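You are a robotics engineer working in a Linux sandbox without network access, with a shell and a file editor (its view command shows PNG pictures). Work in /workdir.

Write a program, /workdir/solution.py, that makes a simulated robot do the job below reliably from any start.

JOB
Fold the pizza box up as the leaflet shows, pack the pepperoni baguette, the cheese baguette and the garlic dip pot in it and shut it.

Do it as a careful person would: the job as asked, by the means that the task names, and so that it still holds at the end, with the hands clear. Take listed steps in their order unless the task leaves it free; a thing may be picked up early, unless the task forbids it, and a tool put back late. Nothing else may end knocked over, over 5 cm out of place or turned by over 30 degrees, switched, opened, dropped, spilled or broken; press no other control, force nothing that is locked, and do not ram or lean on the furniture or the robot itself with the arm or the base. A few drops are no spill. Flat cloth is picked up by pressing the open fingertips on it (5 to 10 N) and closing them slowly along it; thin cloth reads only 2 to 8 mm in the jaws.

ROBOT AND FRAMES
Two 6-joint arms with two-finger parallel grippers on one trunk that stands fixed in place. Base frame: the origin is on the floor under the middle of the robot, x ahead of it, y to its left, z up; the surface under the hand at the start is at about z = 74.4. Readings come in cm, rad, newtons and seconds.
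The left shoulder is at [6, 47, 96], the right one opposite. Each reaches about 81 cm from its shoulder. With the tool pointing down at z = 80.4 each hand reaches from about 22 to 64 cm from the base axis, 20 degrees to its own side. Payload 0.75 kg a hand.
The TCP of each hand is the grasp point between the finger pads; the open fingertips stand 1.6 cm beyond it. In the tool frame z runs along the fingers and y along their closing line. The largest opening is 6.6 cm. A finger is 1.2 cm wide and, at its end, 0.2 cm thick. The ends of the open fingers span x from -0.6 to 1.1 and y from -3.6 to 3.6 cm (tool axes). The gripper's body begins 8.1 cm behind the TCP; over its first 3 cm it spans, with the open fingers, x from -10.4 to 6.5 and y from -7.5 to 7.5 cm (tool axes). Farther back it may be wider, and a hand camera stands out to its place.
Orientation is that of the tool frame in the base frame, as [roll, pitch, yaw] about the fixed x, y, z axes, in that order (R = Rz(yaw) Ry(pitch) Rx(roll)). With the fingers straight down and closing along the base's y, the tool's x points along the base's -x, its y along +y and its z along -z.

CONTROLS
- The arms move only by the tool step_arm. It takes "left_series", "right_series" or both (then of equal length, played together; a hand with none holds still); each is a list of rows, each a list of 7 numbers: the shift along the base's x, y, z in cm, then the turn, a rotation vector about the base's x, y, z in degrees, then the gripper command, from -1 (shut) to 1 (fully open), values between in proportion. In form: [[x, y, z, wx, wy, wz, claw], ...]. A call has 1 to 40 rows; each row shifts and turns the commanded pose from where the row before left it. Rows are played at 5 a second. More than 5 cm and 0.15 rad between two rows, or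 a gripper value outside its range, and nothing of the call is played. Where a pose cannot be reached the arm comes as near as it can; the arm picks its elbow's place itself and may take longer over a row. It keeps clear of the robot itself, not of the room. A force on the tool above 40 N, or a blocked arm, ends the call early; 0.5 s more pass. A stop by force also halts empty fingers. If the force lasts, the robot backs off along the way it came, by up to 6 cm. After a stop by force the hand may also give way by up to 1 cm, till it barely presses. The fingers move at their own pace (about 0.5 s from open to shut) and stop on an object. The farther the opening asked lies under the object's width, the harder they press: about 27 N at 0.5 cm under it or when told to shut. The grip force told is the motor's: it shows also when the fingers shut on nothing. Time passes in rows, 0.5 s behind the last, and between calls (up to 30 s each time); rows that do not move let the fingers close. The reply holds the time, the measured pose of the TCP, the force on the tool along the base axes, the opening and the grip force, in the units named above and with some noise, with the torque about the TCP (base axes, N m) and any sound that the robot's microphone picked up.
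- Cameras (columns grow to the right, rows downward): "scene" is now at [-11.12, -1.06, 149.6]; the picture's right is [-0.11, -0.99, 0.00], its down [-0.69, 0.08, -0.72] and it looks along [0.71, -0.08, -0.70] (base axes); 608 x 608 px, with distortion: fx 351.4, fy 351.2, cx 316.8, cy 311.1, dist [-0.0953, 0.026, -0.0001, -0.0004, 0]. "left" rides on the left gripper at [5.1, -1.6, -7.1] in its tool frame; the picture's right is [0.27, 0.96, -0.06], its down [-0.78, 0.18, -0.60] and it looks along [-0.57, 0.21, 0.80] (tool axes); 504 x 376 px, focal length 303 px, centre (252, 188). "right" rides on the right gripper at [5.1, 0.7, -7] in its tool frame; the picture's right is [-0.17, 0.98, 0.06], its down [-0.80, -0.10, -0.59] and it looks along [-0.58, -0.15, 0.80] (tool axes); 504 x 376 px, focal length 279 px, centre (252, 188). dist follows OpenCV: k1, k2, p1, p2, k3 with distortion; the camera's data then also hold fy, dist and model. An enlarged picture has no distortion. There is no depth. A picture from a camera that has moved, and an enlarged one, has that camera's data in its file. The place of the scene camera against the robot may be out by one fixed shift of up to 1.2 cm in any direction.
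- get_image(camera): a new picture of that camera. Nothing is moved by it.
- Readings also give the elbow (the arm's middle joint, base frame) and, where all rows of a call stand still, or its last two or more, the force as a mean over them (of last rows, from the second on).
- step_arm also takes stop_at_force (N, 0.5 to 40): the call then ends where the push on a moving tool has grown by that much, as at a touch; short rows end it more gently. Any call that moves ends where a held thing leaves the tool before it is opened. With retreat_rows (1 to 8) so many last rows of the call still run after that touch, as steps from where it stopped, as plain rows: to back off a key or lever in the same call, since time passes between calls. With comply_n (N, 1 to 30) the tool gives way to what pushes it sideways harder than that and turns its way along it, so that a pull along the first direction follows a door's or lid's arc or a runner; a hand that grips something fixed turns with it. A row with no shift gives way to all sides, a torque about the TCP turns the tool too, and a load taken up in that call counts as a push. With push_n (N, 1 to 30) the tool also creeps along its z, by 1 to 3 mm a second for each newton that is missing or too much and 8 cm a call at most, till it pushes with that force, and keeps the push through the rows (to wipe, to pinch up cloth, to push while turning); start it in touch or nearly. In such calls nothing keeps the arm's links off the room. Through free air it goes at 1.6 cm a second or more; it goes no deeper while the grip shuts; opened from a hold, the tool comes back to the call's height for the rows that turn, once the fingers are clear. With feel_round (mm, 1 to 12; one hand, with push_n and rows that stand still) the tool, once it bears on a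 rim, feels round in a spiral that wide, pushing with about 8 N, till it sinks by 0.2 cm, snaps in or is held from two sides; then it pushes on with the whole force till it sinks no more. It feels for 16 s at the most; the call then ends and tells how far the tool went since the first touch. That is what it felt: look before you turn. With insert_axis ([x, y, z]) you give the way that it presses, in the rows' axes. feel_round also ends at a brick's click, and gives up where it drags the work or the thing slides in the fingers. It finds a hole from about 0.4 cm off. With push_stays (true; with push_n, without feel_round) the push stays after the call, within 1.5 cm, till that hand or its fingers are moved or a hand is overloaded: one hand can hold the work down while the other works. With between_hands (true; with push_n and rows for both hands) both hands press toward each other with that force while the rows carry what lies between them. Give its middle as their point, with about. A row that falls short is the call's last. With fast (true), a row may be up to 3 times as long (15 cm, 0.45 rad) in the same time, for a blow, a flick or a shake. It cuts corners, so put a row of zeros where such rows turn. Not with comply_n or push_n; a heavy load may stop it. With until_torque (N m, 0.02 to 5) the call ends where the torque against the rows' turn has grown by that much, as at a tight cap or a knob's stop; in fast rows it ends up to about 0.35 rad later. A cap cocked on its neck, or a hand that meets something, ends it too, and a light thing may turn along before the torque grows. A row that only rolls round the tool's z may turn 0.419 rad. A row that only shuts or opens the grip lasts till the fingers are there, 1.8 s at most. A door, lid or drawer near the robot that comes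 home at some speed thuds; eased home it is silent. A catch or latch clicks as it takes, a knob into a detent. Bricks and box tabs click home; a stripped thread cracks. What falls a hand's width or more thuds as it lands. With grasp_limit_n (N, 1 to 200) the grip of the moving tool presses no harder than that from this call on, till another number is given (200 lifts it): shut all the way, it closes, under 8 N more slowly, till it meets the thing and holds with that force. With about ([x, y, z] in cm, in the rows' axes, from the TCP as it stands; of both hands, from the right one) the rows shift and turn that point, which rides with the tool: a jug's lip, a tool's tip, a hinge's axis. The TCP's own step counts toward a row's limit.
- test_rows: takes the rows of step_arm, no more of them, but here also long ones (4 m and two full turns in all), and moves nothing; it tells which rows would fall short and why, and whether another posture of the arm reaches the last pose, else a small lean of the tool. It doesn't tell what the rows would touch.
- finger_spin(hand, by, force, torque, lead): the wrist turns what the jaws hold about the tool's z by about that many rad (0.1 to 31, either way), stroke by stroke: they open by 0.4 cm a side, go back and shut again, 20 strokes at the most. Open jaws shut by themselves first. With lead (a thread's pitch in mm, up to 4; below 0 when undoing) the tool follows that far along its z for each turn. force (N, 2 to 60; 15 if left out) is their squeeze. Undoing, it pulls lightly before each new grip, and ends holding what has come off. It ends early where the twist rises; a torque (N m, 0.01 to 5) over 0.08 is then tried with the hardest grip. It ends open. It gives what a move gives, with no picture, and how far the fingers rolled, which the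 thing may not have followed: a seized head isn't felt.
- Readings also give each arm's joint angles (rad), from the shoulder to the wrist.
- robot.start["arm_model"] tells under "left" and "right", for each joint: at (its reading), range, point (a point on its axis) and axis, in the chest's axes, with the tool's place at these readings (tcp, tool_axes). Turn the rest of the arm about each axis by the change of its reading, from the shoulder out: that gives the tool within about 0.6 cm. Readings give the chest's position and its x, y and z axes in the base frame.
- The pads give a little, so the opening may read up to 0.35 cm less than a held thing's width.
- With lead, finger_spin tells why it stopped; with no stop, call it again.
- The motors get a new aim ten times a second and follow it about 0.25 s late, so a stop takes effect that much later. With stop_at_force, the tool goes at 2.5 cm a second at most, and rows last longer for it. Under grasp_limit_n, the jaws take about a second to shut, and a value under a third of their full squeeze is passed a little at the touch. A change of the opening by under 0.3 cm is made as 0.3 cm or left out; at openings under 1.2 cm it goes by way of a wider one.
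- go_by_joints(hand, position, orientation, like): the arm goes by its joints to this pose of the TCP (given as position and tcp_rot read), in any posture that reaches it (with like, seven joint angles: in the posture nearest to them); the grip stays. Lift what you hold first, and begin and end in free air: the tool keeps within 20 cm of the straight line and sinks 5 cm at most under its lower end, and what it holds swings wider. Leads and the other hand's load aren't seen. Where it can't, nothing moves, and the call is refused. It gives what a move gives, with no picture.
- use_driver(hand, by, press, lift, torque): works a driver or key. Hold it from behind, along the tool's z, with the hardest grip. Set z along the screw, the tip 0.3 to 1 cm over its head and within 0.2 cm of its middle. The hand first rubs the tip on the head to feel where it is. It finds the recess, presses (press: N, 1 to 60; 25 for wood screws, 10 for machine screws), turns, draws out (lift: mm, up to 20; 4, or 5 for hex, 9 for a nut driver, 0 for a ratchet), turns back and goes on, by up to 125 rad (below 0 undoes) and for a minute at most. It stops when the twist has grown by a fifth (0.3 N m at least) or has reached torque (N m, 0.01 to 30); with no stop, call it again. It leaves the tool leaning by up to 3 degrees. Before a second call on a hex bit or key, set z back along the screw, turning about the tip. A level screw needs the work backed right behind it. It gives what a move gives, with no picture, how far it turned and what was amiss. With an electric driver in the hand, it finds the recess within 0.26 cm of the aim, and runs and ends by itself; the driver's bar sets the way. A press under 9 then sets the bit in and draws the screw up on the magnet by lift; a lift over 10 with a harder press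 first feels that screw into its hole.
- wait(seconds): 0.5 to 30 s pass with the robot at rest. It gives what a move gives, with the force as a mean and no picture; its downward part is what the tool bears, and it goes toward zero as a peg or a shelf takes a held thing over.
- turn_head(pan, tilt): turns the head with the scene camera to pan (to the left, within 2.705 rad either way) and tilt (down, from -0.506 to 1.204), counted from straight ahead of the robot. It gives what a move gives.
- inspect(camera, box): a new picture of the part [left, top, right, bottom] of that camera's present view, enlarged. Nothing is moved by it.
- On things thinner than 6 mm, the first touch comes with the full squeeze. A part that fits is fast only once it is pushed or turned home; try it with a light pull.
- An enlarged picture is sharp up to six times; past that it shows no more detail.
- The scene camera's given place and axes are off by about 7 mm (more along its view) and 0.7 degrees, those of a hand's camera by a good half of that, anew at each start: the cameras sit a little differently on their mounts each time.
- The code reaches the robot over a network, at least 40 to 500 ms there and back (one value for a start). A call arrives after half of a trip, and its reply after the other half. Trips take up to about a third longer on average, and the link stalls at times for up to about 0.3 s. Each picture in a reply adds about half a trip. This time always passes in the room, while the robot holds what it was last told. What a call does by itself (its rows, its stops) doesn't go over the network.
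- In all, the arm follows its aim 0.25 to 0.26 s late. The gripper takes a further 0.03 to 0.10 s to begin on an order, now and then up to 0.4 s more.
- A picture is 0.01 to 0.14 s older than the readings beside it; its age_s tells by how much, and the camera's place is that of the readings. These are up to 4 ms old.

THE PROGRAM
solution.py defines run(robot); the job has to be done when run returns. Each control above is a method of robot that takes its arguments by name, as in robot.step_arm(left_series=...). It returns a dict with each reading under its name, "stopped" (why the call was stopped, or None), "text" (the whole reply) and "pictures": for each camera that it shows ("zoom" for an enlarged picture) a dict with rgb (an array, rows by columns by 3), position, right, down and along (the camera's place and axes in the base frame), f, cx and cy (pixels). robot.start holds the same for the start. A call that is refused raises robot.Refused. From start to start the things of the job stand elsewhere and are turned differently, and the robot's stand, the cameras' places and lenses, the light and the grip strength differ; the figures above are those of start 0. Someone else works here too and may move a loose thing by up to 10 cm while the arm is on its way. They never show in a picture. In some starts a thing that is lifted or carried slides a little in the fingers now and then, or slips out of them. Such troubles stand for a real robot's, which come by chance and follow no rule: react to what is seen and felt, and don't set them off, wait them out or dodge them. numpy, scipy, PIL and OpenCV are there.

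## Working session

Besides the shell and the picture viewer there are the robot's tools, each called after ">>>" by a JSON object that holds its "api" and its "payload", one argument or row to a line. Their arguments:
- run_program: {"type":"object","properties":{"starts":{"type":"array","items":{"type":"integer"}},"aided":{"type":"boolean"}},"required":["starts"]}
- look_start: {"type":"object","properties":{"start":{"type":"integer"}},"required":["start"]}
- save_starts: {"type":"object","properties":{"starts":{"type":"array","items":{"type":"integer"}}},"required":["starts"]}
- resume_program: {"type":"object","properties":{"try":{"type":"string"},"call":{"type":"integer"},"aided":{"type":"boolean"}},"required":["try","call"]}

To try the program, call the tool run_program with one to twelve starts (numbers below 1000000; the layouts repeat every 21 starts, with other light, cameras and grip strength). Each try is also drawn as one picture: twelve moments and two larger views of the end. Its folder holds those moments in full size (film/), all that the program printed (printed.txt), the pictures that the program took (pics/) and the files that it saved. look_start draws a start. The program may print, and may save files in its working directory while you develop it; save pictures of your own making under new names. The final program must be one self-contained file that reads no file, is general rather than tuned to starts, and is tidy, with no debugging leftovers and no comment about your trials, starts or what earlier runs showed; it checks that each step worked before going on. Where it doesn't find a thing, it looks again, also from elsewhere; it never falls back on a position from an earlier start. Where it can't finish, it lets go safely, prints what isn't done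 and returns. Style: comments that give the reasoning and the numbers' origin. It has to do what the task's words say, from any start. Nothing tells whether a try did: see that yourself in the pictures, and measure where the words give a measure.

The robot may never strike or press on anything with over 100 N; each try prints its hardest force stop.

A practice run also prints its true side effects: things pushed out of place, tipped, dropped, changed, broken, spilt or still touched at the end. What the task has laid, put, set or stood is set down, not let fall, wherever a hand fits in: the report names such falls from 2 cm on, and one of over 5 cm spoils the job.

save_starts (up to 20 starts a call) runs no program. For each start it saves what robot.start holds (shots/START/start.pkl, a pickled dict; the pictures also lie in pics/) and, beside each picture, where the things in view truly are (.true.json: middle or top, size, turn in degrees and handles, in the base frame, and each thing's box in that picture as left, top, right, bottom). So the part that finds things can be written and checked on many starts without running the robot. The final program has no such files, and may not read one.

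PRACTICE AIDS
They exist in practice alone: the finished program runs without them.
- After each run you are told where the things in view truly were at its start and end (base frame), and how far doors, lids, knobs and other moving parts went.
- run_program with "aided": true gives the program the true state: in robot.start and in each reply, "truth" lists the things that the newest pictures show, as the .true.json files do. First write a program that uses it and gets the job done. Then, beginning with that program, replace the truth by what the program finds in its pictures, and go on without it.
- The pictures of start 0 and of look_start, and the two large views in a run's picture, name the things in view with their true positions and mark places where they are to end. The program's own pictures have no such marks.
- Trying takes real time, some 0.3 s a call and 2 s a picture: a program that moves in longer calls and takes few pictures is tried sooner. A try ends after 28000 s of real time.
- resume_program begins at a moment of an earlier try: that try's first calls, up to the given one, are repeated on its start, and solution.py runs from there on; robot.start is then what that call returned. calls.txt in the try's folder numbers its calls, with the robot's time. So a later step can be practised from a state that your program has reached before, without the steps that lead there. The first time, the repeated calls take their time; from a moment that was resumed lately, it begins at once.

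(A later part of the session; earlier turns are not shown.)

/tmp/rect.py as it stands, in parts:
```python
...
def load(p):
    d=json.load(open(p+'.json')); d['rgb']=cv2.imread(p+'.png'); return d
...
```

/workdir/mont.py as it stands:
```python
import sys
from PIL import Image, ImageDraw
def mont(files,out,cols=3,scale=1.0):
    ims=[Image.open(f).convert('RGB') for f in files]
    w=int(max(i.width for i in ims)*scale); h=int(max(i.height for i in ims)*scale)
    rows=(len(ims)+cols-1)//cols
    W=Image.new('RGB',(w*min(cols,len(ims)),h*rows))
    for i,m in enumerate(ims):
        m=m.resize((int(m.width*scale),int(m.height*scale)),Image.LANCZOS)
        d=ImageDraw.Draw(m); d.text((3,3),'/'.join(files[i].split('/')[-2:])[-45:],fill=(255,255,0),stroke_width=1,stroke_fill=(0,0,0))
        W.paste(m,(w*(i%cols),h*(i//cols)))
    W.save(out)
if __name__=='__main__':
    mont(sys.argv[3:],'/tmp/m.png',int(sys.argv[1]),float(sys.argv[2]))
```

```bash
cd /workdir && cat dev/lib3.py
```

```text
import itertools
BODY=np.array([[x,y,z] for z in (-9.6,-12.6) for x,y in ((2,7.5),(2,-7.5),(-2,7.5),(-2,-7.5),(-10.6,2),(-10.6,-2))]+[[6.3,2.5,-8],[6.3,-2.5,-8]])
def strain(b,a,tip,A,floor=1.):
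    q=a.joints(tip,A); P=tip+BODY@A.T
    deck=np.minimum(21-P[:,0],87-P[:,2]).max()
    v=[(0.68-q[2])*10,(q[1]-1.17)*20,(0.35-q[4])*10,(q[4]-2.1)*10,(abs(q[3])-2.9)*10,(abs(q[5])-2.9)*10,deck,b.z0+floor-P[:,2].min(),
       np.linalg.norm(tip-A[:,2]*21.5-SHOULDER[a.name])-59]
    return np.clip(v,0,None).sum()
def grip(b,close,lean=0,psi=0,tilt=0,flip=1):
    c=b.Rb@turn(Z,psi)@close
    return turn(np.cross(Z,c) if close[0] else np.cross(c,Z),tilt)@turn(c,lean)@tool(-Z,flip*c)
def choose(b,a,close,tips,lean,psi=(0,),tilt=(0,),floor=1.):
    """option lists are ordered: first is best"""
    best=None
    for l,p,t,f in itertools.product(lean,psi,tilt,(1,-1)):
        c=abs(l-lean[0])/40+abs(p-psi[0])/30+abs(t-tilt[0])/15
        if best and c>best[0]: continue
        A=grip(b,close,l,p,t,f); T=tips(A) if callable(tips) else tips
        s=max(strain(b,a,x,A,floor) for x in T); c+=3*s+.1*abs(a.joints(T[0],A)[5])
        if not best or c<best[0]: best=c,A,(l,p,t,f,round(s,2))
    print('  chose',a.name,best[2]); return best[1]
def fold_ear(b,a,s,e,gap=0,wait=0):
    n=('fe' if e<0 else 'be')+('R' if s>0 else 'L'); sn='s'+n[2]; b.frame()
    def rep(t): print(t,(b.Rb.T@a.force).round(0),b.Rb.T@(a.pose()[0]-a.aim[0]),a.opening,b.ang(n,sn))
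    out=s*b.Rb[:,0]
    def at(A,u,v,z,w,f): return b.W(s*(10.17-u),e*(10.33-v),z)-f*np.sign(A[:,1]@out)*A[:,1]*w/2,A,w
    W=[(-2.2,-4.6,1.1),(0.5,-4.6,1.1),(2.6,-3.6,1.1),(3.9,-1.8,1.1),(4.2,0.3,1.1),(3.8,1.5,1.1)]
    A=choose(b,a,X,lambda A:[at(A,*w,5,1)[0] for w in W+[(*W[0][:2],7)]],[-e*l for l in (20,30,40)],[s*e*p for p in (0,10,20,30)])
    b.travel(a,*at(A,*W[0][:2],7,5,1)); b.follow(a,[at(A,*W[0],5,1)]); a.carry_on(); p=Path(a)
    for w in W[1:3]: p.to(*at(A,*w,5,1),step=.7)
    b.play(p); rep('broke'); a.carry_on(); p=Path(a)
    for w in W[3:]: p.to(*at(A,*w,5,1),step=.7)
    b.play(p); rep('round'); a.relax()
    W=[(1.8,-4.6,2.4,6),(3.2,-2,2.4,6),(3.4,.5,2.4,6),(2.8,2.5,2.4,5.6),(1.5,3.6,2.4,3),(gap/2,3.8,2.4,gap)]
    b.play(Path(a).to(*at(A,3.6,-3,1.5,5,1),step=1.5).to(*at(A,3.6,-3,7,5,1))); rep('off')
    A=choose(b,a,X,lambda A:[at(A,*w,-1)[0] for w in W],[-e*l for l in (20,30,40,45)],[s*e*p for p in (0,10,20)],[-s*t for t in (0,5,10)])
    b.travel(a,*at(A,*W[0][:2],7,6,-1),high=6); b.follow(a,[at(A,*W[0],-1)]); a.carry_on(); p=Path(a); rep('down')
    for w in W[1:3]: p.to(*at(A,*w,-1),step=.8)
    b.play(p); rep('half'); a.carry_on(); p=Path(a)
    for w in W[3:]: p.to(*at(A,*w,-1),step=.8,rows=3)
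    b.play(p.to(rows=1+5*wait)); rep('squeezed'); a.relax()
    b.play(Path(a).to(width=2.5,rows=2).to(a.aim[0]+5*Z)); b.take(b.r.wait(seconds=2)); rep('off')
def hold(b,a,x,y,f=16,lean=(35,30,40),w=4):
    b.frame(); sg=1 if a.name=='left' else -1
    A=choose(b,a,X,[b.W(x,y,.5)],[-sg*l for l in lean],(0,15*sg,30*sg))
    b.travel(a,b.W(x,y,2),A,width=w,high=9); b.press(a,b.W(x,y,.5),f); b.rep(a,'hold','sL')
FW=('fw','top','in','sL','sR','feL','feR')
def raise_front(b,a):
    b.frame(); ey=b.Rb[:,1]
    def rep(t): print(t,(b.Rb.T@a.force).round(0),b.Rb.T@(a.pose()[0]-a.aim[0]),a.opening,b.ang(*FW))
    A0=choose(b,a,Y,[b.W(0,-20,3)],[0],[0],[35]); sg=np.sign(A0[:,1]@ey)
    def at(y,z,tilt,w=6,f=-1): A=turn(b.Rb[:,0],tilt-35)@A0; return b.W(0,y,z)-f*sg*A[:,1]*w/2,A,w
    print(b.Rb.T@A0[:,2])
    b.travel(a,*at(-22.3,1.5,35)); b.follow(a,[at(-20,.8,35)]); a.carry_on(); p=Path(a)
    for t,r,tilt in ((15,9.2,35),(30,8.8,30),(45,8.5,20)): p.to(*at(-10.66-r*np.cos(np.radians(t)),r*np.sin(np.radians(t)),tilt),step=.8)
    b.play(p); rep('45'); a.carry_on(); p=Path(a)
    for t,r,tilt in ((60,8.5,10),(75,8.7,0),(90,8.9,0)): p.to(*at(-10.66-r*np.cos(np.radians(t)),r*np.sin(np.radians(t)),tilt),step=.8)
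    b.play(p); rep('90')
    for t in (20,40,60,80,100):
        a.carry_on(); t=np.radians(t); b.play(Path(a).to(*at(-10.5+4.2*np.sin(t),5.1+4.2*np.cos(t),0,3),push=4*(ey*np.cos(t)-Z*np.sin(t)),step=.5)); rep(round(np.degrees(t)))
    b.zoom(b.W(0,-10,3),60)
    a.relax(); b.play(Path(a).to(*at(-8,8,0,3),step=1).to(*at(-13,9,0,3),step=1).to(*at(-16,12,0,3))); rep('off')
def roll_over(b,a):
    b.frame(); ey=b.Rb[:,1]
    def rep(t): print(t,(b.Rb.T@a.force).round(0),b.Rb.T@(a.pose()[0]-a.aim[0]),a.opening,b.ang(*FW))
    A0=choose(b,a,Y,[b.W(0,-20,3)],[0],[0],[35]); sg=np.sign(A0[:,1]@ey)
    def at(y,z,tilt,w=6,f=1): A=turn(b.Rb[:,0],tilt-35)@A0; return b.W(0,y,z)-f*sg*A[:,1]*w/2,A,w
    b.travel(a,*at(-17,6.5,20),high=12); p=Path(a)
    for y,z in ((-13,7),(-10,7.5),(-8,7.3)): p.to(*at(y,z,20),step=.8)
    b.play(p); rep('in')
    for y,z,t,w in ((-6.6,6.3,20,6),(-6.2,5.1,20,5.6),(-6.4,4,15,5),(-6.6,3,10,4.5),(-7.2,2,5,3.8),(-8,1.3,0,2.9),(-9.8,1.3,0,1),(-10.3,1.3,0,0)):
        a.carry_on(); b.play(Path(a).to(*at(y,z,t,w),push=-4*Z*(z>2.5),step=.5,rows=3)); rep((y,z))
    b.zoom(b.W(0,-10,3),60)
    a.relax(); b.play(Path(a).to(width=3,rows=3).to(a.aim[0]+8*Z)); rep('off')
def raise_front(b,a):
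    b.frame(); ey=b.Rb[:,1]
    def rep(t): print(t,(b.Rb.T@a.force).round(0),b.Rb.T@(a.pose()[0]-a.aim[0]),a.opening,b.ang(*FW))
    A0=choose(b,a,Y,[b.W(0,-20,3)],[0],[0],[35]); sg=np.sign(A0[:,1]@ey)
    def at(y,z,tilt,w=6,f=-1): A=turn(b.Rb[:,0],tilt-35)@A0; return b.W(0,y,z)-f*sg*A[:,1]*w/2,A,w
    b.travel(a,*at(-22.3,1.5,35)); b.follow(a,[at(-20,.8,35)]); a.carry_on(); p=Path(a)
    for t,r,tilt in ((15,9.2,35),(30,8.8,30),(45,8.5,25),(60,8,25),(75,7,25),(88,6,25)): p.to(*at(-10.66-r*np.cos(np.radians(t)),r*np.sin(np.radians(t)),tilt),step=.8)
    b.play(p); rep('90'); a.relax(); b.play(Path(a).to(*at(-17,5,25),step=1.2).to(*at(-20,12,25))); rep('off')
def roll_over(b,a,r=3.9):
    b.frame(); ey=b.Rb[:,1]
    def rep(t): print(t,(b.Rb.T@a.force).round(0),b.Rb.T@(a.pose()[0]-a.aim[0]),a.opening,b.ang(*FW))
    A0=choose(b,a,Y,[b.W(0,-20,3)],[0],[0],[35]); sg=np.sign(A0[:,1]@ey)
    def at(y,z,tilt,w=6,f=1): A=turn(b.Rb[:,0],tilt-35)@A0; return b.W(0,y,z)-f*sg*A[:,1]*w/2,A,w
    b.travel(a,*at(-20,5.5,25),high=12); p=Path(a)
    for t in np.radians([38,50,62,75,88]): p.to(*at(-11-8.6*np.cos(t),9*np.sin(t),25),step=.8)
    b.play(p); rep('in')
    for d in (15,30,50,70,90,110,130,150,165,180):
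        t=np.radians(d); h=min(t/2,np.pi/2) if d>90 else t/2; h=min(t,np.pi/2)
        y=-10.66+.69*np.sin(h)+r*np.sin(t)-.25*np.cos(t); z=4.95+.69*np.cos(h)+r*np.cos(t)+.25*np.sin(t)
        tilt=np.interp(d,[90,150],[25,0]); w=6 if d<90 else (y+10.95)/np.cos(np.radians(tilt))
        a.carry_on(); b.play(Path(a).to(*at(y,z,tilt,w),push=5*(ey*max(np.cos(t),0)-Z*np.sin(t)),step=.5,rows=3)); rep(d)
        if d==110: b.zoom(b.W(0,-10,3),60)
    b.play(Path(a).to(width=0,rows=4)); rep('shut')
    a.relax(); b.play(Path(a).to(width=3,rows=3).to(a.aim[0]+8*Z)); rep('off')
def chain(fw,top,inn,r,out=0):
    p=np.array([-10.66,.15]); t=0
    for a,l in ((fw,4.8),(top,.69),(inn,r)): t+=np.radians(a); p=p+l*np.array([-np.cos(t),np.sin(t)])
    return p-out*np.array([np.sin(t),np.cos(t)])
def front_tools(b,a):
    b.frame(); ey=b.Rb[:,1]
    def rep(t): print(t,(b.Rb.T@a.force).round(0),b.Rb.T@(a.pose()[0]-a.aim[0]),a.opening,b.ang(*FW)[10:])
    A0=choose(b,a,Y,[b.W(0,-20,3)],[0],[0],[35]); sg=np.sign(A0[:,1]@ey)
    def at(y,z,tilt,w=6,f=0): A=turn(b.Rb[:,0],tilt-35)@A0; return b.W(0,y,z)-f*sg*A[:,1]*w/2,A,w
    return rep,at,ey
def crease_front(b,a,wait=20):
    rep,at,ey=front_tools(b,a)
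    b.travel(a,*at(-22.3,1.5,35,6,-1)); b.follow(a,[at(-20,.8,35,6,-1)]); a.carry_on(); p=Path(a)
    for t,r in ((15,9.2),(30,8.8),(42,8.5),(50,8.3)): p.to(*at(*chain(t,0,0,r-5.5),35,5,-1),step=.8)
    b.play(p.to(*at(*chain(53,0,0,2),37,1),rows=4)); rep('up')
    b.follow(a,[at(*chain(53,0,0,.45),37,1)],tol=.2); a.carry_on(); b.play(Path(a).to(width=0,rows=3)); rep('pinch')
    for fw,top,inn in ((40,10,35),(25,12,63),(12,14,94)):
        a.carry_on(); b.play(Path(a).to(*at(*chain(fw,top,inn,.45),90-fw-top-inn,0),push=-4*Z,step=.4)); rep(fw)
    b.take(b.r.wait(seconds=wait)); b.zoom(b.W(0,-10,3),90); a.carry_on()
    b.play(Path(a).to(*at(*chain(35,8,77,.45),-30,0),push=0*Z,step=.5).to(*at(*chain(62,4,54,.45),-30,0),push=3*ey,step=.5)); rep('raised'); a.relax()
    b.play(Path(a).to(*at(*chain(32,4,54,.45),0,0),step=.7).to(width=3,rows=2).to(*at(*chain(32,4,54,6),0,3))); rep('off')
def roll_over(b,a,r=3.7):
    rep,at,ey=front_tools(b,a); b.look(); now=[b.T[n]['now'] for n in FW[:3]]; print(now)
    b.travel(a,*at(*chain(*now,r,1.5),25,6,1),high=11); p=Path(a).to(*at(*chain(*now,r,.4),25,6,1),step=.5)
    for s in ((50,8,62),(70,12,66),(84,14,70)): p.to(*at(*chain(*s,r,.3),25,6,1),push=3*ey-Z,step=.6)
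    b.play(p); rep('in')
    for top,inn,tilt in ((18,78,25),(30,85,20),(45,88,12),(62,90,4),(76,90,0),(90,90,0)):
        y,z=chain(88,top,inn,r,.2); w=(y+10.95)/np.cos(np.radians(tilt))
        a.carry_on(); b.play(Path(a).to(*at(y,z,tilt,w,1),push=-6*Z*np.sin(np.radians(top+inn)),step=.5,rows=3)); rep(top+inn)
        if b.last['stopped']: break
    b.zoom(b.W(0,-10,3),60)
    b.play(Path(a).to(width=0,rows=4)); rep('shut')
    a.relax(); b.play(Path(a).to(width=3,rows=3).to(a.aim[0]+8*Z)); rep('off')
def roll_over(b,a,r=3.7):
    rep,at,ey=front_tools(b,a); fw=b.T['fw']['now']
    b.travel(a,*at(-22,6,50,6.6,-1),high=11); b.follow(a,[at(-16,1.3,50,6.6,-1),at(*chain(fw-5,0,0,-1.5,.2),50,6.6,-1)],tol=.3); a.carry_on(); p=Path(a)
    for t in np.linspace(fw,80,8): p.to(*at(*chain(t,0,0,-1.5,.2),50,6.6,-1),push=5*(ey*np.sin(np.radians(t))+Z*np.cos(np.radians(t))),step=.6)
    b.play(p); rep('80'); o=chain(89,0,0,-1.5,.25)
    b.follow(a,[at(*o,52,4.9,-1)],tol=.15); rep('89')
    for top,inn in ((10,65),(15,76),(22,83),(35,87),(48,88),(62,90),(76,90),(90,90)):
        i=chain(89,top,inn,r,.2); d=i-[o[0],min(o[1],i[1])]; tilt=np.degrees(np.arctan2(d[1],d[0]))
        a.carry_on(); b.play(Path(a).to(*at(*i,tilt,np.hypot(*d),1),push=-6*Z*np.sin(np.radians(top+inn))*(inn>70)+ey*3*(inn<70),step=.5,rows=3)); rep(top+inn)
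        if b.last['stopped']: break
    b.zoom(b.W(0,-10,3),60)
    b.play(Path(a).to(width=0,rows=4)); rep('shut')
    a.relax(); b.play(Path(a).to(width=3,rows=3).to(a.aim[0]+8*Z)); rep('off')
def crease_front(b,a,wait=30,d=.45):
    rep,at,ey=front_tools(b,a)
    b.travel(a,*at(-22.3,1.5,35,6,-1)); b.follow(a,[at(-20,.8,35,6,-1)]); a.carry_on(); p=Path(a)
    for t,r in ((15,9.2),(30,8.8),(40,8.5)): p.to(*at(*chain(t,0,0,r-5.5),40,4,-1),step=.8)
    b.play(p.to(*at(*chain(42,0,0,2),48,1.3),rows=4)); rep('up')
    b.follow(a,[at(*chain(42,0,0,-.69-d),48,1.3)],tol=.15); a.carry_on(); b.play(Path(a).to(width=0,rows=3)); rep('pinch')
    for fw,top in ((42,30),(38,60),(25,100)):
        a.carry_on(); b.play(Path(a).to(*at(*chain(fw,top,0,-.69-d),90-fw-top,0),push=-2*Z,step=.4)); rep(fw)
    b.take(b.r.wait(seconds=wait)); b.zoom(b.W(0,-10,3),90); a.carry_on()
    b.play(Path(a).to(*at(*chain(22,58,0,-.69-d),10,0),push=0*Z,step=.7).to(width=3,rows=2).to(*at(*chain(22,58,0,6),10,3))); rep('off')
LD=('bw','lid','wL','wR','flap')
def crease_lid(b,a,presser,shift=-7):
    rep,at,ey=front_tools(b,a)
    b.travel(a,*at(-10.3,7,0,3.5)); b.follow(a,[at(-10.3,2.5,0,3.5)]); b.play(Path(a).to(width=0,rows=3)); a.carry_on()
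    Q=turn(Z,10); b.play(Path(a).to(a.aim[0]+shift*Y,Q@a.aim[1],step=.8)); b.look(); b.frame(); print(b.ang(*LD))
    hold(b,presser,0,17.5,lean=(40,)); a.carry_on()
    hinge_up(b,a,presser,(0,15.44),-X,35,LD,share=.9,wait=2); let_go(b,a); print(b.ang(*LD))
def fold_wing(b,a,h,s,wait=10):
    n='wR' if s>0 else 'wL'; b.look(); b.frame(); ex,ey=b.Rb.T[:2]; o=s*ex
    def rep(t): print(t,(b.Rb.T@a.force).round(0),b.Rb.T@(a.pose()[0]-a.aim[0]),b.ang('bw','lid',n)[4:])
    A=choose(b,a,Y,[b.W(s*13,33,1.5)],[0],[0],[-50]); sg=np.sign(A[:,1]@ey)
    def at(x,y,z): return b.W(s*x,y,z)-sg*A[:,1]*2.5,A,5
    b.travel(a,*at(13.4,36.5,1.5),high=11); b.follow(a,[at(13.4,32.8,.65)],tol=.2); rep('under')
    hold(b,h,s*3,24.5,lean=(45,),w=0); b.play(Path(h).to(push=h.push+3*o)); rep('held'); a.carry_on(); p=Path(a)
    for t in np.radians([30,40,50,58]): p.to(*at(10.4+3.5*np.cos(t),32.7,3.5*np.sin(t)-.9),push=5*(Z*np.cos(t)-o*np.sin(t)),step=.3)
    b.play(p); rep('lifted'); a.relax(); b.play(Path(a).to(*at(14.5,33,1.5),step=.6).to(*at(15,36,4))); rep('off')
    b.frame(); c=b.W(s*9.7,31,.15); A=choose(b,a,X,[c+o*2+Z*.5],[-35,-40,-45]); Lw=4; r=3.1
    def at(x,z,w=6): return c+(x-w/2)*o+z*Z,A,w
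    b.travel(a,*at(Lw+.8,1.3),high=5); b.follow(a,[at(Lw-.2,.6)],tol=.25); a.carry_on(); p=Path(a).to(push=-5*o)
    for t in np.radians([29,36,43,50,57]): p.to(*at(Lw*np.cos(t),Lw*np.sin(t)-1.05))
    b.play(p.to(*at(0,r-.3,3),push=-6*o,step=.5)); rep('pushed')
    for t in (110,130,150,168):
        a.carry_on(); t=np.radians(t); b.play(Path(a).to(*at(r*np.cos(t),r*np.sin(t)+.2,2 if t<2 else 0),push=7*(Z*np.cos(t)-o*np.sin(t)),rows=3)); rep(round(np.degrees(t)))
    b.take(b.r.wait(seconds=wait)); a.relax(); p=Path(a)
    for t in np.radians([150,125,100]): p.to(*at(r*np.cos(t),r*np.sin(t)+.3,3),step=.8)
    b.play(p.to(*at(1,3.5,3)).to(p.tip+5*Z)); release(b,h); rep('off')
def fold_flap(b,a,h,wait=30):
    b.look(); b.frame(); ex,ey=b.Rb.T[:2]
    def rep(t): print(t,(b.Rb.T@a.force).round(0),b.Rb.T@(a.pose()[0]-a.aim[0]),b.ang(*LD)[4:])
    A0=choose(b,a,Y,[b.W(0,38,1.5)],[0],[0],[-50]); sg=np.sign(A0[:,1]@ey); r=3.1
    def at(y,z,tilt,w=6): A=turn(ex,50-tilt)@A0; return b.W(0,35.74+y,z)-sg*A[:,1]*w/2,A,w
    b.travel(a,*at(7,1.5,50),high=11); b.follow(a,[at(2.8,.65,50)],tol=.2); rep('under')
    hold(b,h,0,25,lean=(45,),w=3); b.play(Path(h).to(push=h.push+3*ey)); rep('held'); a.carry_on(); p=Path(a)
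    for t,tilt in ((25,45),(45,35),(65,25),(90,25)): t=np.radians(t); p.to(*at(r*np.cos(t),r*np.sin(t),tilt,3),push=6*(Z*np.cos(t)-ey*np.sin(t)),step=.4)
    b.play(p); rep('pushed')
    for t in (110,130,150,170):
        a.carry_on(); t=np.radians(t); b.play(Path(a).to(*at(r*np.cos(t),r*np.sin(t)+.2,25,2),push=7*(Z*np.cos(t)-ey*np.sin(t)),rows=3)); rep(round(np.degrees(t)))
    b.take(b.r.wait(seconds=wait)); a.relax(); p=Path(a)
    for t in np.radians([150,125,100]): p.to(*at(r*np.cos(t),r*np.sin(t)+.3,25,3),step=.8)
    b.play(p.to(*at(1,3.5,25,3)).to(p.tip+5*Z)); release(b,h); rep('off')
def fold_wing(b,a,h,s,wait=4):
    n='wR' if s>0 else 'wL'; b.look(); b.frame(); ex,ey=b.Rb.T[:2]; o=s*ex
    def rep(t): print(t,(b.Rb.T@a.force).round(0),b.Rb.T@(a.pose()[0]-a.aim[0]),b.ang('lid',n)[4:])
    A=choose(b,a,Y,[b.W(s*13,33,1.5),b.W(s*7,33,1.5)],[0],[0],[-50,-45,-40]); sg=np.sign(A[:,1]@ey)
    def at(x,z,y=32.5): return b.W(s*(9.7+x),y,z)-sg*A[:,1]*2.5,A,5
    b.travel(a,*at(3.4,1.5,36.5),high=11); b.follow(a,[at(3.4,.65,32.3)],tol=.2); a.carry_on(); b.play(Path(a).to(*at(3.4,1.2,32.3),rows=2)); rep('under'); b.zoom(b.W(s*12,32,0),40)
    hold(b,h,s*2,26.5,lean=(45,),w=3); b.play(Path(h).to(push=h.push+3*o)); rep('held'); b.zoom(b.W(s*12,32,0),40)
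    for d in (35,50,65,80,95,110,130,150,170):
        t=np.radians(d); r=np.interp(d,[90,130],[3.4,3.1]); k=np.interp(d,[90,125],[1,0])
        a.carry_on(); b.play(Path(a).to(*at(r*np.cos(t)+.15*np.sin(t)+.4*k+.4*(d<160),r*np.sin(t)+.3-1.2*k),push=6*(Z*np.cos(t)-o*np.sin(t)),rows=3)); rep(d)
    b.take(b.r.wait(seconds=wait)); a.relax(); p=Path(a)
    for t in np.radians([150,125,100]): p.to(*at(r*np.cos(t)+.5,r*np.sin(t)+.3),step=.8)
    b.play(p.to(*at(1.5,3.5)).to(p.tip+5*Z)); release(b,h); rep('off')
def lidpt(bw,lid,r,out=0):
    p=np.array([10.65,.15]); t=0
    for a,l in ((bw,4.79),(lid,r)): t+=np.radians(a); p=p+l*np.array([np.cos(t),np.sin(t)])
    return p+out*np.array([np.sin(t),-np.cos(t)])
def shut(b,a,h):
    b.look(); b.frame(); ex,ey=b.Rb.T[:2]
    def rep(t): print(t,(b.Rb.T@a.force).round(0),b.Rb.T@(a.pose()[0]-a.aim[0]),b.ang(*LD,'beL')[4:])
    A=choose(b,h,X,[b.W(-10.2,2,3.2)],[30]); b.travel(h,b.W(-10.2,2,7),A,width=3); b.follow(h,[(b.W(-10.2,2,3.2),A)]); b.play(Path(h).to(width=0,rows=4).to(push=-4*Z))
    A0=choose(b,a,Y,[b.W(0,35,1.5),b.W(0,-5,6)],[0],[0],[-50]); sg=np.sign(A0[:,1]@ey)
    def at(y,z,tilt,w=6): A=turn(ex,50-tilt)@A0; return b.W(-2,y,z)-sg*A[:,1]*w/2,A,w
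    b.travel(a,*at(39,1.5,50,6.6),high=11); b.follow(a,[at(34.8,.65,50,6.6)],tol=.2); rep('under')
    for s in ((15,8,19,55,6.6),(30,12,18.5,55,6.6),(50,15,18,55,6.6),(70,18,15,50,3),(85,25,15,45,0),(90,40,15,35,0)):
        a.carry_on(); b.play(Path(a).to(*at(*lidpt(*s[:3],.3),*s[3:]),step=1.5)); rep(s[:2])
    h.relax(); let_go(b,h); b.park(h); b.look()
    for l in (55,68,76,82,87,90,93):
        a.carry_on(); b.play(Path(a).to(*at(*lidpt(90,l,15,.3),35,0),step=1)); rep(l)
    b.take(b.r.wait(seconds=30)); a.relax(); b.play(Path(a).to(a.aim[0]+10*Z,step=.5)); rep('off')
```

```bash
cd /workdir && cat dev/lib4.py; for e in 22 24 30 38; do echo "### e$e"; cat dev/e$e.py; done; cat mk.sh; cat dev/load.py
```

```text
def fold_flap(b,a,h,wait=5,top=122):
    b.look(); b.frame(); ex,ey=b.Rb.T[:2]
    def rep(t): print(t,(b.Rb.T@a.force).round(0),b.Rb.T@(a.pose()[0]-a.aim[0]),b.ang(*LD)[4:])
    A0=choose(b,a,Y,[b.W(0,38,1.5)],[0],[0],[-50]); sg=np.sign(A0[:,1]@ey); r=3.1
    def at(y,z,tilt,w=6): A=turn(ex,50-tilt)@A0; return b.W(0,35.74+y,z)-sg*A[:,1]*w/2,A,w
    b.travel(a,*at(7,1.5,50),high=11); b.follow(a,[at(2.8,.65,50)],tol=.2); rep('under')
    hold(b,h,0,25,lean=(45,),w=3); b.play(Path(h).to(push=h.push+3*ey)); rep('held'); a.carry_on(); p=Path(a)
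    for t,tilt in ((25,45),(45,35),(65,25),(90,35)): t=np.radians(t); p.to(*at(r*np.cos(t),r*np.sin(t),tilt,3),push=6*(Z*np.cos(t)-ey*np.sin(t)),step=.4)
    b.play(p); rep('pushed')
    for t in (105,top):
        a.carry_on(); t=np.radians(t); b.play(Path(a).to(*at(r*np.cos(t),r*np.sin(t)+.2,25,3),push=7*(Z*np.cos(t)-ey*np.sin(t)),rows=3)); rep(round(np.degrees(t)))
    b.take(b.r.wait(seconds=wait)); a.relax(); p=Path(a)
    for t in np.radians([100,80,55]): p.to(*at(r*np.cos(t),r*np.sin(t)+.3,25,3),step=.8)
    b.play(p.to(*at(3.5,3.5,25,3)).to(p.tip+5*Z)); release(b,h); rep('off')
def shift_box(b,a,d):
    rep,at,ey=front_tools(b,a)
    b.travel(a,*at(-10.3,7,0,3.5)); b.follow(a,[at(-10.3,2.5,0,3.5)]); b.play(Path(a).to(width=0,rows=3)); a.carry_on()
    b.play(Path(a).to(a.aim[0]+d,step=.8)); let_go(b,a)
def lift_lid(b,a,h):
    b.look(); b.frame(); ex,ey=b.Rb.T[:2]
    def rep(t): print(t,(b.Rb.T@a.force).round(0),b.Rb.T@(a.pose()[0]-a.aim[0]),b.ang('bw','lid','flap','beL')[4:])
    A=choose(b,h,X,[b.W(-10.2,2,3.2)],[30]); b.travel(h,b.W(-10.2,2,7),A,width=3); b.follow(h,[(b.W(-10.2,2,3.2),A)]); b.play(Path(h).to(width=0,rows=4).to(push=-4*Z))
    A0=choose(b,a,Y,[b.W(0,35,1.5)],[0],[0],[-50]); sg=np.sign(A0[:,1]@ey)
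    def at(y,z,tilt,w=6): A=turn(ex,50-tilt)@A0; return b.W(0,y,z)-sg*A[:,1]*w/2,A,w
    b.travel(a,*at(41,1.5,50,6.6),high=11); b.follow(a,[at(34.5,.65,50,6.6)],tol=.2); rep('under')
    for s in ((13,10,18.8,55,6.6),(25,20,18.3,55,6.6),(45,30,18.3,65,6.6),(65,40,18.3,85,6.6),(65,40,14,85,0),(75,30,8,85,0),(90,30,8,80,0),(90,45,10,65,0)):
        a.carry_on(); b.play(Path(a).to(*at(*lidpt(*s[:3],.3),*s[3:]),step=1.5)); rep(s[:2])
        if s[:2]==(90,30): h.relax(); let_go(b,h); b.park(h); b.look()
    a.carry_on(); b.play(Path(a).to(*at(*lidpt(90,65,11,.3),50,0),step=1)); rep('down')
def tuck(b,a,h):
    b.look(); rep,at,ey=front_tools(b,a); ex=b.Rb[:,0]
    def rep(t): print(t,(b.Rb.T@a.force).round(0),b.Rb.T@(a.pose()[0]-a.aim[0]),b.ang('bw','lid','flap','beL')[4:])
    b.travel(a,*at(*lidpt(90,65,17.5,2),45,6.6,1),high=14); b.follow(a,[at(*lidpt(90,68,17.5,.3),45,6.6,1)]); rep('cap')
    h.relax(); b.play(Path(h).to(h.aim[0]+4*Z+4*ey)); rep('L off')
    A=choose(b,h,X,[b.W(0,11.3,3.8)],[-45]); b.travel(h,b.W(0,14,3.8),A,width=5,high=12); b.look(); b.frame(); b.follow(h,[(b.W(0,11.3,3.8),A)],tol=.15); rep('backed')
    def corner(lid,flap):
        t=np.radians(90+lid+flap); lo=lidpt(90,lid,20.3)+2.9*np.array([np.cos(t),np.sin(t)])+.2*np.array([np.sin(t),-np.cos(t)])
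        t=np.radians(90+lid); n=np.array([np.sin(t),-np.cos(t)]); w=(lidpt(90,lid,18,.25)-lo)@n/(n.sum()*.7071)
        return at(*lo,45,w,-1)
    for s in ((72,70),(73,90),(74,106),(77,106),(80,104),(81,103)):
        a.carry_on(); b.play(Path(a).to(*corner(*s),push=(s[1]-65)/8*ey,step=.5,rows=3)); rep(s)
    b.zoom(b.W(0,-5,3),90)
    a.carry_on(); b.play(Path(a).to(*at(*lidpt(90,81,17.8,.25),30,4,1),push=0*Z,rows=3).to(*at(*lidpt(90,81,17.8,.3),20,0,1),rows=3)); rep('in')
    for l in (85,88,91,92.5):
        a.carry_on(); b.play(Path(a).to(*at(*lidpt(90,l,17.8,.3),20,0,1),push=-4*Z,step=.5,rows=3)); rep(l)
    b.take(b.r.wait(seconds=30)); release(b,a); rep('off'); b.play(Path(h).to(h.aim[0]+3*ey)); b.park(a); b.park(h); b.look(); print(b.ang())
    for i in range(3): b.take(b.r.wait(seconds=30)); rep('wait')
    b.zoom(b.W(0,0,3),90); b.look()
def pack(b,a,name,x,y,psi,close=X,g=4):
    b.look(); b.frame(); t=b.T[name]; c=np.array([*t['centre'][:2],t['foot_top_z'][0]+.45]); d=turn(Z,t['yaw'])@Y if 'bag' in name else b.Rb@close
    A=min((tool(-Z,s*d) for s in (1,-1)),key=lambda A:abs(a.joints(c,A)[5]))
    def rep(s): print(s,a.opening,b.last[a.name+'_gripper_force'],b.loc(np.array(b.T[name]['centre'])),b.T[name]['tilt'],b.T[name]['size'])
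    b.travel(a,c+3*Z,A,width=6.6); b.follow(a,[(c,A)],tol=.15); a.carry_on(); b.play(Path(a).to(width=0).to(rows=5),grasp_limit_n=g); rep('grip')
    d=b.Rb@turn(Z,psi)@close; A=min((tool(-Z,s*d) for s in (1,-1)),key=lambda Q:np.linalg.norm(rotvec(Q@A.T)))
    b.travel(a,b.W(x,y,3),A,high=9); b.follow(a,[(b.W(x,y,.8),A)],tol=.15); rep('down'); a.carry_on()
    b.play(Path(a).to(width=min(6.6,a.opening+1)).to(rows=2).to(a.aim[0]+8*Z),grasp_limit_n=200); rep('off')
def lift_lid(b,a,h):
    b.look(); b.frame(); ex,ey=b.Rb.T[:2]
    def rep(t): print(t,(b.Rb.T@a.force).round(0),b.Rb.T@(a.pose()[0]-a.aim[0]),b.ang('bw','lid','flap','beL')[4:])
    A=b.Rb@turn(X,45)@tool(-Z,X); assert A[2,0]>0; b.travel(h,b.W(-10.2,-3,7),A,width=2.5); b.follow(h,[(b.W(-10.2,-3,3),A)]); b.play(Path(h).to(width=0,rows=4).to(push=-8*Z))
    A0=choose(b,a,Y,[b.W(0,35,1.5)],[0],[0],[-50]); sg=np.sign(A0[:,1]@ey)
    def at(y,z,tilt,w=6): A=turn(ex,50-tilt)@A0; return b.W(0,y,z)-sg*A[:,1]*w/2,A,w
    b.travel(a,*at(41,1.5,50,6.6),high=11); b.follow(a,[at(34.5,.65,50,6.6)],tol=.2); rep('under')
    for s in ((13,10,18.8,55,6.6),(25,20,18.3,55,6.6),(45,30,18.3,65,6.6),(65,40,18.3,85,6.6),(75,32,14,85,0),(90,30,13,75,0),(90,40,13,65,0)):
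        a.carry_on(); b.play(Path(a).to(*at(*lidpt(*s[:3],.3),*s[3:]),step=1.5)); rep(s[:2])
    b.take(b.r.wait(seconds=10)); h.relax(); b.play(Path(h).to(width=2.5,rows=2).to(h.aim[0]-h.aim[1][:,2]*10)); b.park(h); b.look(); rep('free')
    a.carry_on(); b.play(Path(a).to(*at(*lidpt(90,65,12,.3),50,0),step=.5)); rep('down')
def tuck(b,a,h,f0=76):
    b.look(); rep,at,ey=front_tools(b,a); ex=b.Rb[:,0]
    def rep(t): print(t,(b.Rb.T@a.force).round(0),b.Rb.T@(a.pose()[0]-a.aim[0]),b.ang('bw','lid','flap','beL')[4:])
    def corner(lid,flap,up=0,r=2.6):
        t=np.radians(90+lid+flap); lo=lidpt(90,lid,20.3)+r*np.array([np.cos(t),np.sin(t)])+.2*np.array([np.sin(t),-np.cos(t)])
        d=lidpt(90,lid,17.8,.25)-lo
        return at(lo[0],lo[1]+up,np.degrees(np.arctan2(d[1],d[0])),np.hypot(*d),-1)
    b.travel(a,*corner(65,f0-15,3),high=16); b.follow(a,[corner(67,f0-15)]); rep('cap')
    h.relax(); b.play(Path(h).to(h.aim[0]+4*Z+4*ey)); rep('L off')
    A=choose(b,h,X,[b.W(0,11.3,3.8)],[-45]); b.travel(h,b.W(0,14,3.8),A,width=5,high=12); b.look(); b.frame(); b.follow(h,[(b.W(0,11.3,3.8),A)],tol=.15); rep('backed')
    for s in ((72,f0),(73,90),(74,106),(77,106),(79.5,104)):
        a.carry_on(); b.play(Path(a).to(*corner(*s),push=(s[1]-f0)/8*ey,step=.5,rows=3)); rep(s)
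    b.zoom(b.W(0,-5,3),90)
    a.carry_on(); b.play(Path(a).to(*at(*lidpt(90,80,17.8,.25),0,6,1),push=0*Z,rows=3).to(*at(*lidpt(90,81,17.8,.3),0,0,1),rows=3)); rep('in')
    for l in (85,88,91,92.5):
        a.carry_on(); b.play(Path(a).to(*at(*lidpt(90,l,17.8,.2),0,0,1),push=-4*Z,step=.5,rows=3)); rep(l)
    b.take(b.r.wait(seconds=30)); release(b,a); rep('off'); b.play(Path(h).to(h.aim[0]+3*ey)); release(b,a); b.park(a); b.park(h); b.look(); print(b.ang())
    for i in range(3): b.take(b.r.wait(seconds=30)); rep('wait')
    b.zoom(b.W(0,0,3),90); b.look()
### e22
def run(robot):
    b=B(robot,0,74.38); b.frame(); L,R=b.L,b.R
    b.park(L); b.park(R); b.look()
    ear_trick(b,R,1)
    press_at(b,L,-11.7,3,turn(X,-25)@tool(-Z,X))
    pinch_ear(b,R,1); hinge_up(b,R,L,(-10.17,0),-Y,50,('sL','sR','feR'),share=.8); let_go(b,R)
    hold(b,L,0,4)
    push_over(b,R,'sL',(-10.17,-5),(-1,0),4.8,-Y)
    release(b,L)
    press_at(b,R,12.2,-14.5,turn(X,25)@tool(-Z,-X),f=6); b.take(robot.wait(seconds=15)); release(b,R)
    press_at(b,R,11.7,-6,turn(X,20)@tool(-Z,-X)); print(b.ang('feR'))
    pinch_wall(b,L,-1,7,lean=40); hinge_up(b,L,R,(10.17,0),Y,50,('sL','sR'),share=.6); let_go(b,L)
    hold(b,L,0,4)
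    push_over(b,R,'sR',(10.17,-6),(1,0),4.8,-Y)
    for s in (-1,1): fold_ear(b,R,s,-1)
    release(b,L); b.park(L); hold(b,R,0,-3)
    for s in (-1,1): fold_ear(b,L,s,1,lean=20 if s<0 else 40)
    release(b,R); b.park(R); b.park(L); b.look(); print(b.ang()); b.zoom(b.pb,90); b.look()
### e24
def run(robot):
    b=B(robot,0,74.38); b.look(); b.frame(); L,R=b.L,b.R
    press_at(b,R,0,-12.4,turn(X,30)@tool(-Z,-X))
    pinch_wall(b,L,-1,5,lean=40); hinge_up(b,L,R,(0,-10.66),X,35,FW+('bw','lid'),share=.8); let_go(b,L)
    hold(b,L,0,2); b.look()
    raise_front(b,R); b.look(); roll_over(b,R)
    release(b,L); b.park(R); b.park(L); b.look(); print(b.ang()); b.zoom(b.pb,90); b.look()
### e30
def run(robot):
    b=B(robot,0,74.38); b.look(); b.frame(); L,R=b.L,b.R
    rep,at,ey=front_tools(b,R); b.play(Path(L).to(push=-6*Z,rows=2)); b.reaim(L); b.play(Path(L).to(push=-16*Z,rows=2))
    R.carry_on(); b.follow(R,[at(-10.95,.9,0,3.2,-1)],tol=.15); rep('low')
    R.carry_on(); b.play(Path(R).to(*at(-9.9,.9,0,0),rows=4)); rep('shut')
    for y,z,t in ((-10.1,.9,0),(-10.3,.9,0),(-10.35,1,5),(-10.35,1.1,10),(-10.35,.8,0),(-10.35,.7,-5)):
        R.carry_on(); b.play(Path(R).to(*at(y,z,t,0),rows=3)); rep((y,z,t))
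    b.zoom(b.W(0,-10,3),70); R.relax(); b.play(Path(R).to(width=3,rows=3).to(R.aim[0]+8*Z)); rep('off'); release(b,L)
    b.park(R); b.park(L); b.look(); print(b.ang()); b.zoom(b.pb,90); b.look()
### e38
def run(robot):
    b=B(robot,0,74.38); b.look(); b.frame(); h,a=b.L,b.R
    rep,at,ey=front_tools(b,a)
    def rep(t): print(t,(b.Rb.T@a.force).round(0),b.Rb.T@(a.pose()[0]-a.aim[0]),b.ang('bw','lid','flap','beL')[4:])
    def corner(lid,y):
        lo=np.array([y,5.8]); d=lidpt(90,lid,17.5,.25)-lo
        return at(*lo,np.degrees(np.arctan2(d[1],d[0])),np.hypot(*d),-1)
    for s in ((82,-9.7),(85,-10),(88,-10.3),(91,-10.4)):
        a.carry_on(); b.play(Path(a).to(*corner(*s),push=-2*Z,step=.5,rows=3)); rep(s)
    b.take(b.r.wait(seconds=30)); release(b,a); rep('off'); b.play(Path(h).to(h.aim[0]+3*ey)); release(b,a); b.park(a); b.park(h); b.look(); print(b.ang())
    for i in range(3): b.take(b.r.wait(seconds=30)); rep('wait')
    b.zoom(b.W(0,0,3),90); b.look()
cat dev/a_arm_old.py dev/lib1.py dev/lib2.py dev/lib3.py dev/lib4.py dev/$1.py > solution.py
import glob,pickle,json,sys,time
for f in sorted(glob.glob('/workdir/src/*.py')): exec(compile(open(f).read(),f,'exec'))
np.set_printoptions(precision=2,suppress=True,linewidth=200)
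def draw(p,box,raw=None):
    im=np.ascontiguousarray(np.clip(p.rgb[...,::-1]*200,0,255).astype('u1'))
    n,f,u,a=p.outline(box); o,ok=p.card_edges(u,a,4)
    for q,k,d in zip(u,ok,o): cv2.circle(im,tuple(q.round().astype(int)),1,(0,255,0) if k and abs(d)<2 else (0,0,255),-1)
    return im
def tile(ims,cols,s=1,f='/tmp/m.png'):
    ims=[cv2.resize(i,None,fx=s,fy=s,interpolation=cv2.INTER_AREA) for i in ims]; h=max(i.shape[0] for i in ims); w=max(i.shape[1] for i in ims)
    ims=[np.pad(i,((0,h-i.shape[0]),(0,w-i.shape[1]),(0,0))) for i in ims]; ims+=[ims[0]*0]*(-len(ims)%cols)
    cv2.imwrite(f,np.vstack([np.hstack(ims[i:i+cols]) for i in range(0,len(ims),cols)]))
def loadpic(f):
    c=json.load(open(f.replace('.png','.json'))); c['rgb']=cv2.imread(f)[...,::-1]; return c
SH={'sL':'near side','sR':'far side','feL':'near front ear','feR':'far front ear','beL':'near back ear','beR':'far back ear','fw':'front wall','top':'top strip','in':'inner wall','bw':'back wall','lid':'lid','wL':'near wing','wR':'far wing','flap':'flap'}
```

```bash
cd /workdir && ls shots/0 shots/0/pics; python3 mont.py 4 0.65 $(for i in 0 1 2 3 7 9 10 11 12 13 14 15; do ls shots/$i/pics/*scene.png; done); cat /tmp/t2.py | head -60; python3 - <<'E'
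import json
d=json.load(open('/workdir/shots/2/pics/000_scene.true.json'))
for t in d['things']: print(t)
E
```

```text
shots/0:
pics
start.pkl

shots/0/pics:
000_left.json
000_left.png
000_left.true.json
000_right.json
000_right.png
000_right.true.json
000_scene.json
000_scene.png
000_scene.true.json
exec(open('/workdir/dev/load.py').read())
C=pickle.load(open('/workdir/dev/cal.pkl','rb')); sys.path.insert(0,'/workdir/dev'); import cal0
for s in (0,9,2):
    L,T=pickle.load(open(f'/workdir/runs/005_start{s}/log.pkl','rb')); Rb,pb=cal0.truepose(T)
    fit,b=find_blank(Picture(L[0]['pic'])); fit,b,tl=fit_blank(Picture(L[1]['pic']),b,(15,8,4,3,3)); print(s,fit,b.origin-pb,np.degrees(rotvec(tl)))
    for h in HANDS:
        a=Arm(h); shots=[]
        for l in L:
            if l['tag']=='pose' and l['h']==h: a.read(l['r']); shots.append((Picture(l['pic']),a.q))
        t0=time.time(); a.errors,fit=calibrate(h,b,shots); o=Arm(h); x=C[s,h]; o.errors[:6]=x[15:21]+x[:6]*[0,0,0,0,0,1]; o.errors[6:9]=x[12:15]; d=[];zs=[]
        for l in L:
            if l['h']==h and l['tag'] in('pose','press'):
                a.read(l['r']); o.read(l['r']); d.append(b.local(a.pose()[0])-Rb.T@(o.pose()[0]-pb))
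                if l['tag']=='press' and a.force[2]>11: zs.append(b.local(a.pose()[0])[2])
        print(' ',h,'%.2f'%fit,np.degrees(a.errors[:6]).round(1),a.errors[6:12],'diff',np.mean(d,0),np.std(d,0),np.array(zs),'%.1fs'%(time.time()-t0))
{'name': 'pizza box', 'centre': [42.3, -15.3, 74.6], 'size': [20.3, 21.3, 0.3], 'yaw': 3.0, 'tilt': 0, 'foot_top_z': [74.5, 74.8], 'box': [263, 262, 341, 323]}
{'name': 'pepperoni baguette', 'centre': [29.9, -47.8, 75.7], 'size': [12.1, 4.6, 1.7], 'yaw': 60.0, 'tilt': 0, 'foot_top_z': [74.8, 76.6], 'box': [386, 288, 424, 305]}
{'name': 'pizza box inside', 'top': [42.3, -15.2, 74.8], 'size': [17.6, 17.6], 'yaw': 3.0}
{'name': 'cheese baguette', 'centre': [33.3, -55.1, 75.7], 'size': [12.1, 4.6, 1.7], 'yaw': 27.0, 'tilt': 0, 'foot_top_z': [74.8, 76.6], 'box': [404, 272, 436, 297]}
{'name': 'garlic dip pot', 'centre': [49.1, 30.0, 75.7], 'size': [5.0, 5.0, 2.4], 'yaw': 46.0, 'tilt': 0, 'foot_top_z': [74.5, 76.8], 'box': [152, 292, 169, 307]}
{'name': 'baking tray', 'centre': [31.5, -50.9, 74.9], 'size': [16.6, 18.6, 0.9], 'yaw': -135.0, 'tilt': 0, 'foot_top_z': [74.5, 75.4], 'box': [378, 266, 441, 319]}
{'name': 'pizza box inner wall', 'centre': [43.2, -33.8, 74.6], 'handles': [[43.3, -35.4, 74.6]], 'moves': 'turns', 'axis': [-1.0, -0.05, 0.0], 'pivot': [43.1, -31.5, 74.6], 'now': 0.0, 'shut_open': [90.0, 0.0], 'box': [335, 258, 368, 301]}
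{'name': 'pizza box wall top', 'centre': [43.1, -31.1, 74.6], 'moves': 'turns', 'axis': [-1.0, -0.05, 0.0], 'pivot': [43.0, -30.8, 74.6], 'now': -0.0, 'shut_open': [90.0, 0.0], 'box': [333, 259, 355, 302]}
{'name': 'pizza box left front ear', 'centre': [30.4, -29.2, 74.6], 'handles': [[31.5, -31.4, 74.6]], 'moves': 'turns', 'axis': [-1.0, -0.05, 0.0], 'pivot': [30.2, -26.3, 74.6], 'now': -0.0, 'shut_open': [90.0, 0.0], 'box': [340, 303, 361, 318]}
{'name': 'pizza box left back ear', 'centre': [29.1, -3.0, 74.6], 'handles': [[29.9, -0.9, 74.6]], 'moves': 'turns', 'axis': [1.0, 0.05, 0.0], 'pivot': [29.1, -5.7, 74.6], 'now': 0.0, 'shut_open': [90.0, 0.0], 'box': [261, 323, 281, 338]}
{'name': 'pizza box front wall', 'centre': [42.9, -28.4, 74.6], 'moves': 'turns', 'axis': [-1.0, -0.05, 0.0], 'pivot': [42.8, -26.0, 74.6], 'now': -0.0, 'shut_open': [90.0, 0.0], 'box': [320, 259, 354, 306]}
{'name': 'pizza box left lid wing', 'centre': [29.4, 10.0, 74.6], 'handles': [[28.0, 11.0, 74.6]], 'moves': 'turns', 'axis': [-0.05, 1.0, 0.0], 'pivot': [31.3, 9.8, 74.6], 'now': 0.0, 'shut_open': [90.0, 0.0], 'box': [197, 326, 259, 353]}
{'name': 'pizza box back wall', 'centre': [41.6, -2.3, 74.6], 'moves': 'turns', 'axis': [1.0, 0.05, 0.0], 'pivot': [41.7, -4.7, 74.6], 'now': -0.0, 'shut_open': [90.0, 0.0], 'box': [249, 275, 277, 327]}
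{'name': 'pizza box left side', 'centre': [29.7, -16.0, 74.6], 'moves': 'turns', 'axis': [-0.05, 1.0, 0.0], 'pivot': [32.1, -15.9, 74.6], 'now': 0.0, 'shut_open': [90.0, 0.0], 'box': [278, 306, 345, 336]}
{'name': 'pizza box lid', 'centre': [41.0, 10.2, 74.6], 'moves': 'turns', 'axis': [1.0, 0.05, 0.0], 'pivot': [41.5, 0.1, 74.6], 'now': -0.0, 'shut_open': [90.0, 0.0], 'box': [190, 280, 261, 344]}
{'name': 'pizza box right front ear', 'centre': [55.5, -27.9, 74.6], 'handles': [[55.2, -30.2, 74.6]], 'moves': 'turns', 'axis': [-1.0, -0.05, 0.0], 'pivot': [55.4, -25.0, 74.6], 'now': -0.0, 'shut_open': [90.0, 0.0], 'box': [315, 252, 334, 262]}
```

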